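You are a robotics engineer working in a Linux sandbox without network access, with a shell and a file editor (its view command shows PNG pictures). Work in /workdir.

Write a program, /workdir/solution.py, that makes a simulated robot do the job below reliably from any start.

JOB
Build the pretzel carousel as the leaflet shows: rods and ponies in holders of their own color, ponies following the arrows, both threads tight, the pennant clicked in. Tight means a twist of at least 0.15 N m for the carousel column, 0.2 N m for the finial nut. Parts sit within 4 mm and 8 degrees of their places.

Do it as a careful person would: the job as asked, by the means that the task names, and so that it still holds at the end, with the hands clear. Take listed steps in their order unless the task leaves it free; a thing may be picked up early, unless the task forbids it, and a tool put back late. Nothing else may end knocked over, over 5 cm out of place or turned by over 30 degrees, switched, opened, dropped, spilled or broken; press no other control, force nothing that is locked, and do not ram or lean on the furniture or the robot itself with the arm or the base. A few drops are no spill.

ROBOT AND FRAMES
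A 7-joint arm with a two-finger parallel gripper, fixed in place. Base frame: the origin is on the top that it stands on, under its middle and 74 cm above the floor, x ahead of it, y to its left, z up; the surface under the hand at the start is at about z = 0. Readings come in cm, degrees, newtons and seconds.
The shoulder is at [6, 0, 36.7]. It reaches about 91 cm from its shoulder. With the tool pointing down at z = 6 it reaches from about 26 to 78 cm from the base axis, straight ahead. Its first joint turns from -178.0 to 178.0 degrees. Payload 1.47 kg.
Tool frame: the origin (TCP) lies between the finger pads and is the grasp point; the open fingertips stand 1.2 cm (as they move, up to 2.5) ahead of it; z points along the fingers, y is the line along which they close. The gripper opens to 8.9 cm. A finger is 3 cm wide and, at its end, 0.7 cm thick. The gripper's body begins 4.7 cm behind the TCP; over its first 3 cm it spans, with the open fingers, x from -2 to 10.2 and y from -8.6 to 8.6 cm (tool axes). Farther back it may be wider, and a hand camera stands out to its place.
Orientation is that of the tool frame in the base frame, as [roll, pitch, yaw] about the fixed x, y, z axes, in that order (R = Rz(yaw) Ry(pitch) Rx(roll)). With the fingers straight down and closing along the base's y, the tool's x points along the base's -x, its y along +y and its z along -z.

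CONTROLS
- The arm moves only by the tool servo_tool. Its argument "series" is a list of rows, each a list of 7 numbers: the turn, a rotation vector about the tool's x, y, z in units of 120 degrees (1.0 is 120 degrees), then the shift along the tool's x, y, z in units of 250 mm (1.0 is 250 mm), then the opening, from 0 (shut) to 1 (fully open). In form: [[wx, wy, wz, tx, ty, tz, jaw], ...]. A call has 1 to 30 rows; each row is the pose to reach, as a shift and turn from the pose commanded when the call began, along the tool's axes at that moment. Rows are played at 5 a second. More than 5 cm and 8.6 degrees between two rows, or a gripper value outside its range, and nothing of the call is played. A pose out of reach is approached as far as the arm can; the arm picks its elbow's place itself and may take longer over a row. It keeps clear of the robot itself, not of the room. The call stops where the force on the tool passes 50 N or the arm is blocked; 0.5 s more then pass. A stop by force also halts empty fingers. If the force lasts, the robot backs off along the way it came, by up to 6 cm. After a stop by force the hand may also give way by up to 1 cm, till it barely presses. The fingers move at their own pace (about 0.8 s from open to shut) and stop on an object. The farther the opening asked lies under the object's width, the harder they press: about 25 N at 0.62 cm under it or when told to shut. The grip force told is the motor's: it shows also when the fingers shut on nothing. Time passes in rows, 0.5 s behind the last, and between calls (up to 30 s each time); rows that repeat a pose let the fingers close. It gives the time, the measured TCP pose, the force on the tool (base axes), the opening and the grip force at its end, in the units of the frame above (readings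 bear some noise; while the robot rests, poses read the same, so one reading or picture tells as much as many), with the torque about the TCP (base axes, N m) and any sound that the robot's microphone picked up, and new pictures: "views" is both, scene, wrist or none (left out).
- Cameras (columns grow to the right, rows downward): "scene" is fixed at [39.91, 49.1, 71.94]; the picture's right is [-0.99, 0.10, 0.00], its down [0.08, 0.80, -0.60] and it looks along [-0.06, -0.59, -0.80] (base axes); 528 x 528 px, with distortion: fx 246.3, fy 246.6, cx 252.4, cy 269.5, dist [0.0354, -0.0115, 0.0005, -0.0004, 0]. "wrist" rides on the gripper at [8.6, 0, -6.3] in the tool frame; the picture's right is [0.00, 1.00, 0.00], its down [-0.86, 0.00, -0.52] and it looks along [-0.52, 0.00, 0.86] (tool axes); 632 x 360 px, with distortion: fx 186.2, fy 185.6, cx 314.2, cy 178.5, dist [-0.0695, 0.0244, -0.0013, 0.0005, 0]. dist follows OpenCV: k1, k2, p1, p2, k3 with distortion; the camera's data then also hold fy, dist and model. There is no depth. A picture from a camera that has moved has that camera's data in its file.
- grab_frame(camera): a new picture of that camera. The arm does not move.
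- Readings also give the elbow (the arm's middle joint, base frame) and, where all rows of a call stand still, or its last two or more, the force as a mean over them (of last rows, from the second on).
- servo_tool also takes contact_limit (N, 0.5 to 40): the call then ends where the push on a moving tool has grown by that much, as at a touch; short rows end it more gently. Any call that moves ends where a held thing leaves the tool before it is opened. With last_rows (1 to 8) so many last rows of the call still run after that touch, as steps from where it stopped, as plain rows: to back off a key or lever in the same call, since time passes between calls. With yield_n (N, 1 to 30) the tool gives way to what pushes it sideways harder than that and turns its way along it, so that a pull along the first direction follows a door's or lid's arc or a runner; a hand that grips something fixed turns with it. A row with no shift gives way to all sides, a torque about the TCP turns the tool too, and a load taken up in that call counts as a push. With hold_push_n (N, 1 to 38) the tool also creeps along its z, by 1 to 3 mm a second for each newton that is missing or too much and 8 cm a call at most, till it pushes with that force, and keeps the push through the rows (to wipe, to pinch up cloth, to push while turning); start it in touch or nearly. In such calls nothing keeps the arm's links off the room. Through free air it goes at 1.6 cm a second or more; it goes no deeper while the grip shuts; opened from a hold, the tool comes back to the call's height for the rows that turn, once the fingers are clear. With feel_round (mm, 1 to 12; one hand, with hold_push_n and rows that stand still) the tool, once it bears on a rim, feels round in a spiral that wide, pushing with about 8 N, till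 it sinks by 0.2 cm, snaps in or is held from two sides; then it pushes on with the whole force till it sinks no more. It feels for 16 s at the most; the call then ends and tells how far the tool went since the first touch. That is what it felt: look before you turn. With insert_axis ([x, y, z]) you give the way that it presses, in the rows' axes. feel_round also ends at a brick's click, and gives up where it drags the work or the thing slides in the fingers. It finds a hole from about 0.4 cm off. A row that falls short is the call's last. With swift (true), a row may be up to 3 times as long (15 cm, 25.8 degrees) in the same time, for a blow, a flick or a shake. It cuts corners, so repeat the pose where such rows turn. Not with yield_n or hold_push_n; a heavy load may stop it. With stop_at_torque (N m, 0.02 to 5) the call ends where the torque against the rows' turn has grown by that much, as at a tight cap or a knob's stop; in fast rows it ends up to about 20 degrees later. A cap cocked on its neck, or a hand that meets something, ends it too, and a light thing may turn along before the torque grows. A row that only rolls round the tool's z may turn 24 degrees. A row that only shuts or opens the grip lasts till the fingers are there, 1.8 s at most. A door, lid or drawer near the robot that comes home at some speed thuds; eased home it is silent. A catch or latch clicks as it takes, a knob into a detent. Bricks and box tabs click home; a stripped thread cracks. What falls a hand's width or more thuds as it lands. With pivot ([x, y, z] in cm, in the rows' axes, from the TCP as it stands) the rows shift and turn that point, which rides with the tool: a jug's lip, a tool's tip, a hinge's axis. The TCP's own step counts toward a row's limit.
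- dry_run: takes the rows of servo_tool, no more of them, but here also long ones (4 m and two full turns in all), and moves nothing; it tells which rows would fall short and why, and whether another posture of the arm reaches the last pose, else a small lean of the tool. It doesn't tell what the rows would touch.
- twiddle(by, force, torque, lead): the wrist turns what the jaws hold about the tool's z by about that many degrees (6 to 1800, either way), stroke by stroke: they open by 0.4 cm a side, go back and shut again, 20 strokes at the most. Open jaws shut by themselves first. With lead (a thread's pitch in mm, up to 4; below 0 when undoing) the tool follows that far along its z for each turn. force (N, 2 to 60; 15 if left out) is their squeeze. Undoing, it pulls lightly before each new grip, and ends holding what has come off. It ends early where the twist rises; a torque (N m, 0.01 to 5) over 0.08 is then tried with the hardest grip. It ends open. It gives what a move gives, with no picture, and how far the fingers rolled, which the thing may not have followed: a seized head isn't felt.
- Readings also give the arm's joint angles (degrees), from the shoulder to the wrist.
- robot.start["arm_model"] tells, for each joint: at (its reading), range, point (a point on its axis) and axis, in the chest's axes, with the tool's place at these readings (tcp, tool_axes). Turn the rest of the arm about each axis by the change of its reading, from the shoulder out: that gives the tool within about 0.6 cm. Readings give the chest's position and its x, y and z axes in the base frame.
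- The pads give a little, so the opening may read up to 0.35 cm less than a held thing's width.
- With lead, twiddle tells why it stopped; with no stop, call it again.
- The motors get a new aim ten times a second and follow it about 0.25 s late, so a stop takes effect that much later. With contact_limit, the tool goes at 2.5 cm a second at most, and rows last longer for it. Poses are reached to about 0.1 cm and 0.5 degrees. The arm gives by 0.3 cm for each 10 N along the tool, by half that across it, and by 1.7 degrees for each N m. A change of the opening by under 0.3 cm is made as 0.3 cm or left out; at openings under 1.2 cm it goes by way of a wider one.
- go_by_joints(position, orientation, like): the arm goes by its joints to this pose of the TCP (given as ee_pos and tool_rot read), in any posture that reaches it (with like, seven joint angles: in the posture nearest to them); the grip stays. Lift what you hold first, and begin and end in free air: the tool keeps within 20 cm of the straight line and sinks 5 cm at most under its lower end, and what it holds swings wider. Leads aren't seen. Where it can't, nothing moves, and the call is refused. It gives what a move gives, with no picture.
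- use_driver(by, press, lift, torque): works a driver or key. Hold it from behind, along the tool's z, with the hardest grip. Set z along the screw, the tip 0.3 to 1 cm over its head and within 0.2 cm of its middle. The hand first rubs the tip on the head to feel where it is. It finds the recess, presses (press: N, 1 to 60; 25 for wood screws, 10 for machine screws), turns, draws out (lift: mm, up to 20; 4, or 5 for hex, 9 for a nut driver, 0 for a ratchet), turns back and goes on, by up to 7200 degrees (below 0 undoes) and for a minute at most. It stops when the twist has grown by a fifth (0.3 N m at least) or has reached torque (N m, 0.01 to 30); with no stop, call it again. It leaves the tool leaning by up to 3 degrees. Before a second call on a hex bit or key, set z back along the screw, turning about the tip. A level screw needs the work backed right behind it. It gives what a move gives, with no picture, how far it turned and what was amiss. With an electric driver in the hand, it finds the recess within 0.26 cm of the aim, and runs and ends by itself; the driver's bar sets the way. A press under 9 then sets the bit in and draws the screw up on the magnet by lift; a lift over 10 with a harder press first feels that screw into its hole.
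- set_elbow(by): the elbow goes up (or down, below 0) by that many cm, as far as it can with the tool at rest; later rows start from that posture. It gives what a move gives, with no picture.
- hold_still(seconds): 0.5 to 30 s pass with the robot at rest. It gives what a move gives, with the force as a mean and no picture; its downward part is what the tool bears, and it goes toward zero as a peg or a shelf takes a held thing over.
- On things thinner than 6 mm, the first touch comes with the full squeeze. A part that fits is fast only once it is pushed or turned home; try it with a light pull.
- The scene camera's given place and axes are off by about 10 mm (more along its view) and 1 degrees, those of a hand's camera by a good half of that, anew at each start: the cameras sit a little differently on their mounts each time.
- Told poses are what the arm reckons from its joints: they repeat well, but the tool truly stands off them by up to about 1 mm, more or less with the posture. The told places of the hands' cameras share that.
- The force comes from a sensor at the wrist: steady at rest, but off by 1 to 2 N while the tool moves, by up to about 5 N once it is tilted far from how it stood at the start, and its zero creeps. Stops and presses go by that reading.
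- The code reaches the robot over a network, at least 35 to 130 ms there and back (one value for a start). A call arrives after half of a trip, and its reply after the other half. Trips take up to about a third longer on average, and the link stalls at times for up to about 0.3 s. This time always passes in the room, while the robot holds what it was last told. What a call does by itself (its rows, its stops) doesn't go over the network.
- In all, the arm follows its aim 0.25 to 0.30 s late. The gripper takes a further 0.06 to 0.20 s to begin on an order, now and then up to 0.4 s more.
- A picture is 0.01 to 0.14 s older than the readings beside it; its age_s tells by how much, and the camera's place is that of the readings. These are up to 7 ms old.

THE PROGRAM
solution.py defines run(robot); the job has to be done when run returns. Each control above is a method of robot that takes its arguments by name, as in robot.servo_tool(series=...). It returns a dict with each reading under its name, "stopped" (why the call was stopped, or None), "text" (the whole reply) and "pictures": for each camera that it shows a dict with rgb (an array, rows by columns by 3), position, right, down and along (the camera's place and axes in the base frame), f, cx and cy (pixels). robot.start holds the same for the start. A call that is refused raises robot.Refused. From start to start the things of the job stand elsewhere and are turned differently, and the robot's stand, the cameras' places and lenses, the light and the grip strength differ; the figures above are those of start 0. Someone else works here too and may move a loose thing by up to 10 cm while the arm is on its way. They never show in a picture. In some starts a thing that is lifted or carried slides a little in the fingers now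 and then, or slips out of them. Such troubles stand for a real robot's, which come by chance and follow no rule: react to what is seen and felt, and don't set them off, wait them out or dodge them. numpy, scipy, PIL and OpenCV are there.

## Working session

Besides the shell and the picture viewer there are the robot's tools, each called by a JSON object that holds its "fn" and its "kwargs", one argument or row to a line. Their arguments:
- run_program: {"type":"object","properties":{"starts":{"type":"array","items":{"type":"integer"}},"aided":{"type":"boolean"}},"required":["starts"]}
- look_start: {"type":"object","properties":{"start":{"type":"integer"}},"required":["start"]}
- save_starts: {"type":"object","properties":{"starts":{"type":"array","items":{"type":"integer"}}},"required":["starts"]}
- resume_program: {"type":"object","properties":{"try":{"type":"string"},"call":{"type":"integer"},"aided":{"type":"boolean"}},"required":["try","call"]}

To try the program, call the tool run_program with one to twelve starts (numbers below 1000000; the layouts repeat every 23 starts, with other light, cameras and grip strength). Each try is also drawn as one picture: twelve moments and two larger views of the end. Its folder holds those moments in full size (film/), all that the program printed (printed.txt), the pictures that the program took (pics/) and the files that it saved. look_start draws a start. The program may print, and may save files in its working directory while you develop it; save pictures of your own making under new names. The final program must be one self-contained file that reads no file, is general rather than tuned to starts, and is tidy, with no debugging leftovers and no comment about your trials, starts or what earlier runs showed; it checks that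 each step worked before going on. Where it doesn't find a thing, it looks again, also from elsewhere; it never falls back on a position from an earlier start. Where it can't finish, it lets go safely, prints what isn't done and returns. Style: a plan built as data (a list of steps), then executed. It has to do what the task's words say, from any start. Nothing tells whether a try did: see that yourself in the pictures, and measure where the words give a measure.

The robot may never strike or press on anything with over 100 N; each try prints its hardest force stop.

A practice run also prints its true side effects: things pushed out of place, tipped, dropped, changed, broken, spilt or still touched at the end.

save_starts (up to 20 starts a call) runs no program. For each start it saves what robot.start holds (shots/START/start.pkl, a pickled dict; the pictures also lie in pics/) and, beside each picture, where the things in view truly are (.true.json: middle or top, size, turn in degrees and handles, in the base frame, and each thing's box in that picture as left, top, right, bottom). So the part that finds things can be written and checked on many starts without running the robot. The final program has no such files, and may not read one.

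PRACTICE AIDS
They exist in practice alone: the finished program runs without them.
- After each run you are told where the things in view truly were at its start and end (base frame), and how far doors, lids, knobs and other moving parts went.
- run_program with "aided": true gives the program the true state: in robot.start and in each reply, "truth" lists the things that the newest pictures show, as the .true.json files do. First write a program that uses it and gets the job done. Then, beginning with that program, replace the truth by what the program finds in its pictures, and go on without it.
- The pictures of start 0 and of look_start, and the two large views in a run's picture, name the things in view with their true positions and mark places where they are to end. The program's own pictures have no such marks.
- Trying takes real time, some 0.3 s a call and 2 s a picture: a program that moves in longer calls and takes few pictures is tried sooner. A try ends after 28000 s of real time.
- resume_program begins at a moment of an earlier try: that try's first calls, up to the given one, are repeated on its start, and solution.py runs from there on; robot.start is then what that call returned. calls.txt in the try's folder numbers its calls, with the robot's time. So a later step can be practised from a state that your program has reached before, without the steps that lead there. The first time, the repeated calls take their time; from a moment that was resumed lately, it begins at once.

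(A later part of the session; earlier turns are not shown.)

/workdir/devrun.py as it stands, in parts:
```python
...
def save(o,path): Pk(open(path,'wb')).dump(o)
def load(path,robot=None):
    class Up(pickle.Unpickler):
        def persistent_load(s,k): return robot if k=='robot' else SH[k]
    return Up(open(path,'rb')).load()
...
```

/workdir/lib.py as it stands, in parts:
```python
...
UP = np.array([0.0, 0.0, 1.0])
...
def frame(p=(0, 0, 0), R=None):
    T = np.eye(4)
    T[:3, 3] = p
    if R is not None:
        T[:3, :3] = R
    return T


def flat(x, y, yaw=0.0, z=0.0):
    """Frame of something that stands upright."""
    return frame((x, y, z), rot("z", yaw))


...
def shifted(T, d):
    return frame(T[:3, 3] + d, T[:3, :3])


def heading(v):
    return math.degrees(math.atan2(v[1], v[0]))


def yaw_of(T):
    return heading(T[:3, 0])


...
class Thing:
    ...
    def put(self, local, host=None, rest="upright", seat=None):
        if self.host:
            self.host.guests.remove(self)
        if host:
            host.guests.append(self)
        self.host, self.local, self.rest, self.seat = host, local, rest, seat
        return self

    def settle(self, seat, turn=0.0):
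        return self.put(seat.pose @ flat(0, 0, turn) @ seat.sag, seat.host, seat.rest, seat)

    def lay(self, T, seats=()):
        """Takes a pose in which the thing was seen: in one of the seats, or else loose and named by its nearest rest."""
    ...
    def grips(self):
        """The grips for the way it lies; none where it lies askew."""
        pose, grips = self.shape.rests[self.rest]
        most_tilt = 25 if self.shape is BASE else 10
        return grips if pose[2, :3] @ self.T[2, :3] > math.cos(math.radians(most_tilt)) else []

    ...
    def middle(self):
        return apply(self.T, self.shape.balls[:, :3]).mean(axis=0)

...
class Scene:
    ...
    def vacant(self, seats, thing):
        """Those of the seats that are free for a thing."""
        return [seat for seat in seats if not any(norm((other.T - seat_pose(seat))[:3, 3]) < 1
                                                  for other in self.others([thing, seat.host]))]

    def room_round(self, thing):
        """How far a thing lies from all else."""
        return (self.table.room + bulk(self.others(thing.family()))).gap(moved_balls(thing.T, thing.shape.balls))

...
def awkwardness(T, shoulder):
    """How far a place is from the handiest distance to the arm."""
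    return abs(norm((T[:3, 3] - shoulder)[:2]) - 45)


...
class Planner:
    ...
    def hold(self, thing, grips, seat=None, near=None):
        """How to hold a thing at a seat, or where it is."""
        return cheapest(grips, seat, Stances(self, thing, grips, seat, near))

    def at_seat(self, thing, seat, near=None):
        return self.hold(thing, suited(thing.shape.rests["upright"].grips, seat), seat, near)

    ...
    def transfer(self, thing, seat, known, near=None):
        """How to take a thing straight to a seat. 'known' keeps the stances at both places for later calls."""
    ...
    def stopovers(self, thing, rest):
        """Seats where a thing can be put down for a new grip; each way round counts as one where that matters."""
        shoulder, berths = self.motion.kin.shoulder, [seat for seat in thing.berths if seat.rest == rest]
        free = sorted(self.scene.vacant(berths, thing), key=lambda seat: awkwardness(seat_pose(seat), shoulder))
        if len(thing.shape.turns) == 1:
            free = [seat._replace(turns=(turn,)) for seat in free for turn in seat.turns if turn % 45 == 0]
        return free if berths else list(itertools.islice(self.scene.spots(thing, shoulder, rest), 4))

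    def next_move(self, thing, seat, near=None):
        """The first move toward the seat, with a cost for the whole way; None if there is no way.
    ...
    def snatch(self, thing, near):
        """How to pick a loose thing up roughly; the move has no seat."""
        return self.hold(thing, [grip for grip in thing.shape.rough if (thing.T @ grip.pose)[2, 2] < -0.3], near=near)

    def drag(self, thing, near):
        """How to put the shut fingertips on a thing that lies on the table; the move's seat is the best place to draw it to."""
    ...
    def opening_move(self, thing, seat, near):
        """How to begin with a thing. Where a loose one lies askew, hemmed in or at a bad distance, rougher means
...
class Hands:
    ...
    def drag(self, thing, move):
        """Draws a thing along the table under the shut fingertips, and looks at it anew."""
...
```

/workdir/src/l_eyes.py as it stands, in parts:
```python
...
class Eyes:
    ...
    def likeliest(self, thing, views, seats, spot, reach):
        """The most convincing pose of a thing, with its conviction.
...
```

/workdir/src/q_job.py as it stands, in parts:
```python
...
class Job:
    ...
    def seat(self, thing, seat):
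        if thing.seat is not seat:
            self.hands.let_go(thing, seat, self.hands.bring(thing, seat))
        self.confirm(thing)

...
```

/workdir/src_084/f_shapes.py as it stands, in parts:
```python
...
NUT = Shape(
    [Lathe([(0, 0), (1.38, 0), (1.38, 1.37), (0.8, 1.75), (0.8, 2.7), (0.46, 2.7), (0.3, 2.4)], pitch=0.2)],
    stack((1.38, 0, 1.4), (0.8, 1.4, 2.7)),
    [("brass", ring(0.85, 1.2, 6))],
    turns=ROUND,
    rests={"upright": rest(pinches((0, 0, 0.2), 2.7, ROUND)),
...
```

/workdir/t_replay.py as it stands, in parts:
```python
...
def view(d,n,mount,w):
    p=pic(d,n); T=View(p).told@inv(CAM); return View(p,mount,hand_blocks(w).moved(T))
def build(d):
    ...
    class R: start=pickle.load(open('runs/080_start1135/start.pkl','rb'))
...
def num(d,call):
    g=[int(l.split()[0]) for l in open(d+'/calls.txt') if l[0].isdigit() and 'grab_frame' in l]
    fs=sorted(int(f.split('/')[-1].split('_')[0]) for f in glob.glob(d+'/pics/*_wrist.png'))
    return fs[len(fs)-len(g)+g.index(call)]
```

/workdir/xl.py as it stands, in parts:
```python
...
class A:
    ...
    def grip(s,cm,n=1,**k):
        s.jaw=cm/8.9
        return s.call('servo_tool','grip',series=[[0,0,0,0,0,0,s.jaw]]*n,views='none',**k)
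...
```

```bash
cd /workdir && sed -n 195,215p src/f_shapes.py; grep -n -A22 "def lay(" src/*.py | head -50; cat > t_r67.py <<'E'
from t_replay import *
import time
t0=time.time()
d='runs/085_start1167'; job=build(d); k=job.kit; e=job.eyes; print('built',time.time()-t0,flush=True)
k.base.put(flat(34.1,23.0,yaw_of(k.base.T)),None,'upright')
for s in job.plan:
    if s.seat and s.thing not in (k.nut,k.pennant): s.thing.settle(s.seat,s.seat.turns[0])
k.column.local=shifted(k.column.local,-.5*UP)
step=[s for s in job.plan if s.thing is k.nut][0]; nut=k.nut
V=[view(d,num(d,n),e.mount,0.0) for n in (1030,1032,1034)]
nut.put(frame((53.1,36.5,0))); spot=nut.middle()
seats=job.scene.vacant([step.seat,*nut.berths],nut)
c,T=e.likeliest(nut,V,seats,spot,20); nut.lay(T,seats); print('BEST',c,nut.middle(),nut.T[:3,2].round(2),nut.rest,nut.seat is not None,len(nut.grips()),len(NUT.rough),flush=True)
p=job.planner
print('room',job.scene.room_round(nut),'awk',awkwardness(nut.T,job.motion.kin.shoulder))
print('hold',bool(p.hold(nut,nut.grips())),'at_seat',bool(p.at_seat(nut,step.seat)),'snatch',bool(p.snatch(nut,None)),'drag',bool(p.drag(nut,None)),flush=True)
for rest in NUT.rests:
    st=p.stopovers(nut,rest); print(rest,[(s.pose[:2,3].round(),bool(p.transfer(nut,s,{}))) for s in st],flush=True)
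m=p.opening_move(nut,step.seat,job.arm.joints); print('move',m and (m.cost,m.grip.width,m.seat and m.seat.rest)); print(time.time()-t0)
devrun.save(job,d+'/nut.pkl')
E
timeout 150 python3 t_r67.py
```

```text
     ("brass", ring(0.8, 5.8, 4))],
    turns=ROUND,
    rests={"upright": rest(pinches((0, 0, 4.72), 2.55, ROUND, best=-10))})

NUT = Shape(
    [Lathe([(0, 0), (1.38, 0), (1.38, 1.37), (0.8, 1.75), (0.8, 2.7), (0.46, 2.7), (0.3, 2.4)], pitch=0.2)],
    stack((1.38, 0, 1.4), (0.8, 1.4, 2.7)),
    [("brass", ring(0.85, 1.2, 6))],
    turns=ROUND,
    rests={"upright": rest(pinches((0, 0, 0.2), 2.7, ROUND)),
           "lying": rest(pinches((2.1, 0, 0.12), 2.7, (0, 180), (-45, 45)), on_its_side(1.38))},
    squeeze=0.85)


def lying_pennant(side, point, width, sides):
    """The rest on one of its flanks; it is so flat that the fingers have to stand square on the table."""
    grips = pinches((point[0], point[1] * side, 0.1), width, sides, (0,))
    return rest([grip._replace(brush=0.3) for grip in grips], on_its_flank(0.27, side))


PENNANT = Shape(
src/g_fit.py:41:    def lay(self, T, seats=()):
src/g_fit.py-42-        """Takes a pose in which the thing was seen: in one of the seats, or else loose and named by its nearest rest."""
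src/g_fit.py-43-        for seat in seats:
src/g_fit.py-44-            D = inv(seat_pose(seat)) @ T @ inv(seat.sag)
src/g_fit.py-45-            if norm(D[:2, 3]) < 0.45 and -1 < D[2, 3] < 0.45 and D[2, 2] > math.cos(math.radians(10)):
src/g_fit.py-46-                aligned = seat.turns is ROUND or any(abs(wrap(yaw_of(D) - turn)) < 6 for turn in seat.turns)
src/g_fit.py-47-                return self.put(inv(seat.host.T) @ T, seat.host, seat.rest, seat if aligned else seat._replace())
src/g_fit.py-48-        spun = [T @ flat(0, 0, turn) for turn in (range(360) if self.shape.turns is ROUND else (0,))]
src/g_fit.py-49-        rests = self.shape.rests
src/g_fit.py-50-        name, T = max(itertools.product(rests, spun), key=lambda way: rests[way[0]].pose[2, :3] @ way[1][2, :3])
src/g_fit.py-51-        on_top, lift = T[2, 3] > rests[name].pose[2, 3] + 0.3, OUT_OF_GUIDE if self.shape is ROD and T[2, 2] > 0.85 else 3.0
src/g_fit.py-52-        if self.shape is BASE and not on_top:
src/g_fit.py-53-            T = flat(*T[:2, 3], yaw_of(T))
src/g_fit.py-54-        return self.put(T, None, name, Seat(None, T, lift=lift) if on_top else None)
src/g_fit.py-55-
src/g_fit.py-56-    def grips(self):
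src/g_fit.py-57-        """The grips for the way it lies; none where it lies askew."""
src/g_fit.py-58-        pose, grips = self.shape.rests[self.rest]
src/g_fit.py-59-        most_tilt = 25 if self.shape is BASE else 10
src/g_fit.py-60-        return grips if pose[2, :3] @ self.T[2, :3] > math.cos(math.radians(most_tilt)) else []
src/g_fit.py-61-
src/g_fit.py-62-    def painted(self, spots):
src/g_fit.py-63-        """Coloured spots of its shape as (colour, points in the base frame)."""
next pic 47
built 9.463319778442383
BEST 0.6063348416289592 [53.27814753 36.20114177  1.41953783] [-0.55  0.8  -0.26] lying True 0 172
room 6.0 awk 14.473931505749391
hold False at_seat True snatch True drag False
upright [(array([51.,  0.]), False), (array([44., -4.]), False), (array([55.,  7.]), False), (array([61., 13.]), False)]
lying [(array([51., -1.]), False), (array([51.,  2.]), False), (array([43., -5.]), False), (array([44., -3.]), False)]
move (np.float64(4.345244101554625), 2.7, None)
12.77344298362732
```

```bash
cd /workdir && grep -n -A36 "def locate" src/l_eyes.py; grep -n -A14 "def rough" src/*.py | head -30; grep -n "rough" src/f_shapes.py; cat > t_r67b.py <<'E'
from t_replay import *
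d='runs/085_start1167'; job=devrun.load(d+'/nut.pkl'); k=job.kit; e=job.eyes; nut=k.nut; p=job.planner
step=[s for s in job.plan if s.thing is k.nut][0]; job.motion.caution=0.5
def tell(tag):
    m=p.opening_move(nut,step.seat,job.arm.joints)
    print(tag,nut.middle().round(1),nut.T[:3,2].round(2),nut.rest,'seat',nut.seat is not None,'grips',len(nut.grips()),'hold',bool(p.hold(nut,nut.grips())),'next',bool(p.next_move(nut,step.seat)),'snatch',bool(p.snatch(nut,None)),'move',m and (round(m.cost,1),m.seat and m.seat.rest),flush=True)
for calls in ((1012,1014,1016),(1018,1020,1022),(1024,1026,1028),(1030,1032,1034)):
    V=[view(d,num(d,n),e.mount,0.0) for n in calls]
    seats=job.scene.vacant([step.seat,*nut.berths],nut)
    c,T=e.likeliest(nut,V,seats,nut.middle(),20); nut.lay(T,seats); tell('%d c=%.2f'%(calls[0],c))
a=nut.T[:3,2]; h=heading(a); R=NUT.rests['lying'].pose
for dh in (0,-12,12):
    T=flat(*nut.T[:2,3],h+dh-heading(R[:3,2]))@R; nut.lay(T); tell('level%+d'%dh)
E
timeout 100 python3 t_r67b.py
```

```text
201:    def locate(self, thing, seats):
202-        """Looks for a thing that may have moved, going on from the likeliest place so far till it is convincing."""
203-        seats = self.scene.vacant([seat for seat in (*seats, *thing.berths) if seat], thing)
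204-        if thing.held:
205-            below, fall = self.scene.obstacles(), (shifted(thing.T, -z * UP) for z in np.arange(0, thing.T[2, 3] + 10, 0.5))
206-            thing.put(next((T for T in fall if below.gap(moved_balls(T, thing.shape.balls)) < 0.3), thing.T), rest=thing.rest)
207-        spot, views, best = thing.middle(), [], (0, None)
208-        for sides, distance, lean, kept, reach, enough in SEARCH_ROUNDS:
209-            views = views[:kept]
210-            for side in heading(spot - self.motion.kin.shoulder) + np.array(sides):
211-                views += self.views_of(spot, distance + 6 * (thing.shape in CARRIERS), side, lean)
212-            views += [] if sides else self.survey((-45, -15, 15, 45), (-18, 18), distance)
213-            found = self.likeliest(thing, views, seats, spot, reach) if len(views) > 1 else (0, None)
214-            best = max(best, found, key=first)
215-            if best[0] > enough:
216-                return thing.lay(best[1], seats)
217-            if best[0] > 0.3 or (found[0] and not sides):
218-                spot = apply((best if sides else found)[1], thing.shape.balls[:, :3]).mean(axis=0)
219-        raise Missing(thing)
220-
221-    def take_stock(self, kit):
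222-        """Finds every thing of the kit, looking again from other places while one is missing."""
223-        self.arm.slide(shifted(self.arm.T, max(0, TALLEST + 8 - self.arm.T[2, 3]) * UP))
224-        views = []
225-        for columns, rows, distance in (((-33, 0, 33), (-15, 15), 46), ((-45, -15, 15, 45), (-25, 0, 25), 50)):
226-            views += self.survey(columns, rows, distance)
227-            self.scene.table, self.scene.things, missing = Table(views), [], []
228-            chart = self.chart(views)
229-            self.find(kit.base, chart)
230-            self.mount = adjust([Fit(kit.base, self.scene, ON_THE_TABLE)], views, WIDE_SEARCH, self.mount)
231-            chart = self.chart(views)
232-            for thing in kit.loose:
233-                if not self.find(thing, chart):
234-                    missing.append(thing)
235-                    continue
236-                self.scene.things += thing.family()
237-                chart = self.chart(views) if thing is kit.leaflet else chart
14:    """Grips round a vertical through the point, with the fingers' lowest corner at the point's height."""
78:    or has a neck that they would snap onto if it slid. The rough grips serve to pick it up however it has fallen."""
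80:    def __init__(self, solids, blocks, spots, turns=(0,), rests=None, squeeze=FULL_OPENING, body=None, rough=()):
84:        self.rough = rough or [grip for way in self.rests.values() for grip in way.grips]
187:    rough=snatches([(2.65, 0, 4.7), (-2.65, 0, 3.4), (2.6, 0, 2.3)], (0, 0, 3.5), 5.3, rot("z", 90), ROUND)
225:    rough=[grip for side in FLANKS.values() for pinch in (((1.62, 3.0), 3.7, (90, 270)), ((0, 2.22), 4.45, (0, 180)))
1012 c=0.87 [53.2 36.3  1.3] [-0.48  0.77 -0.42] lying seat True grips 0 hold False next False snatch False move None
1018 c=0.85 [53.2 36.3  1.3] [-0.47  0.77 -0.44] lying seat True grips 0 hold False next False snatch False move None
1024 c=0.83 [53.2 36.3  1.3] [-0.49  0.76 -0.43] lying seat True grips 0 hold False next False snatch False move None
1030 c=0.84 [53.2 36.3  1.3] [-0.5   0.75 -0.43] lying seat True grips 0 hold False next False snatch False move None
level+0 [53.2 36.3  1.4] [-0.55  0.83  0.  ] lying seat False grips 4 hold True next False snatch True move None
level-12 [53.4 36.4  1.4] [-0.37  0.93  0.  ] lying seat False grips 4 hold True next False snatch True move None
level+12 [53.  36.2  1.4] [-0.71  0.7   0.  ] lying seat False grips 4 hold True next False snatch True move None
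```

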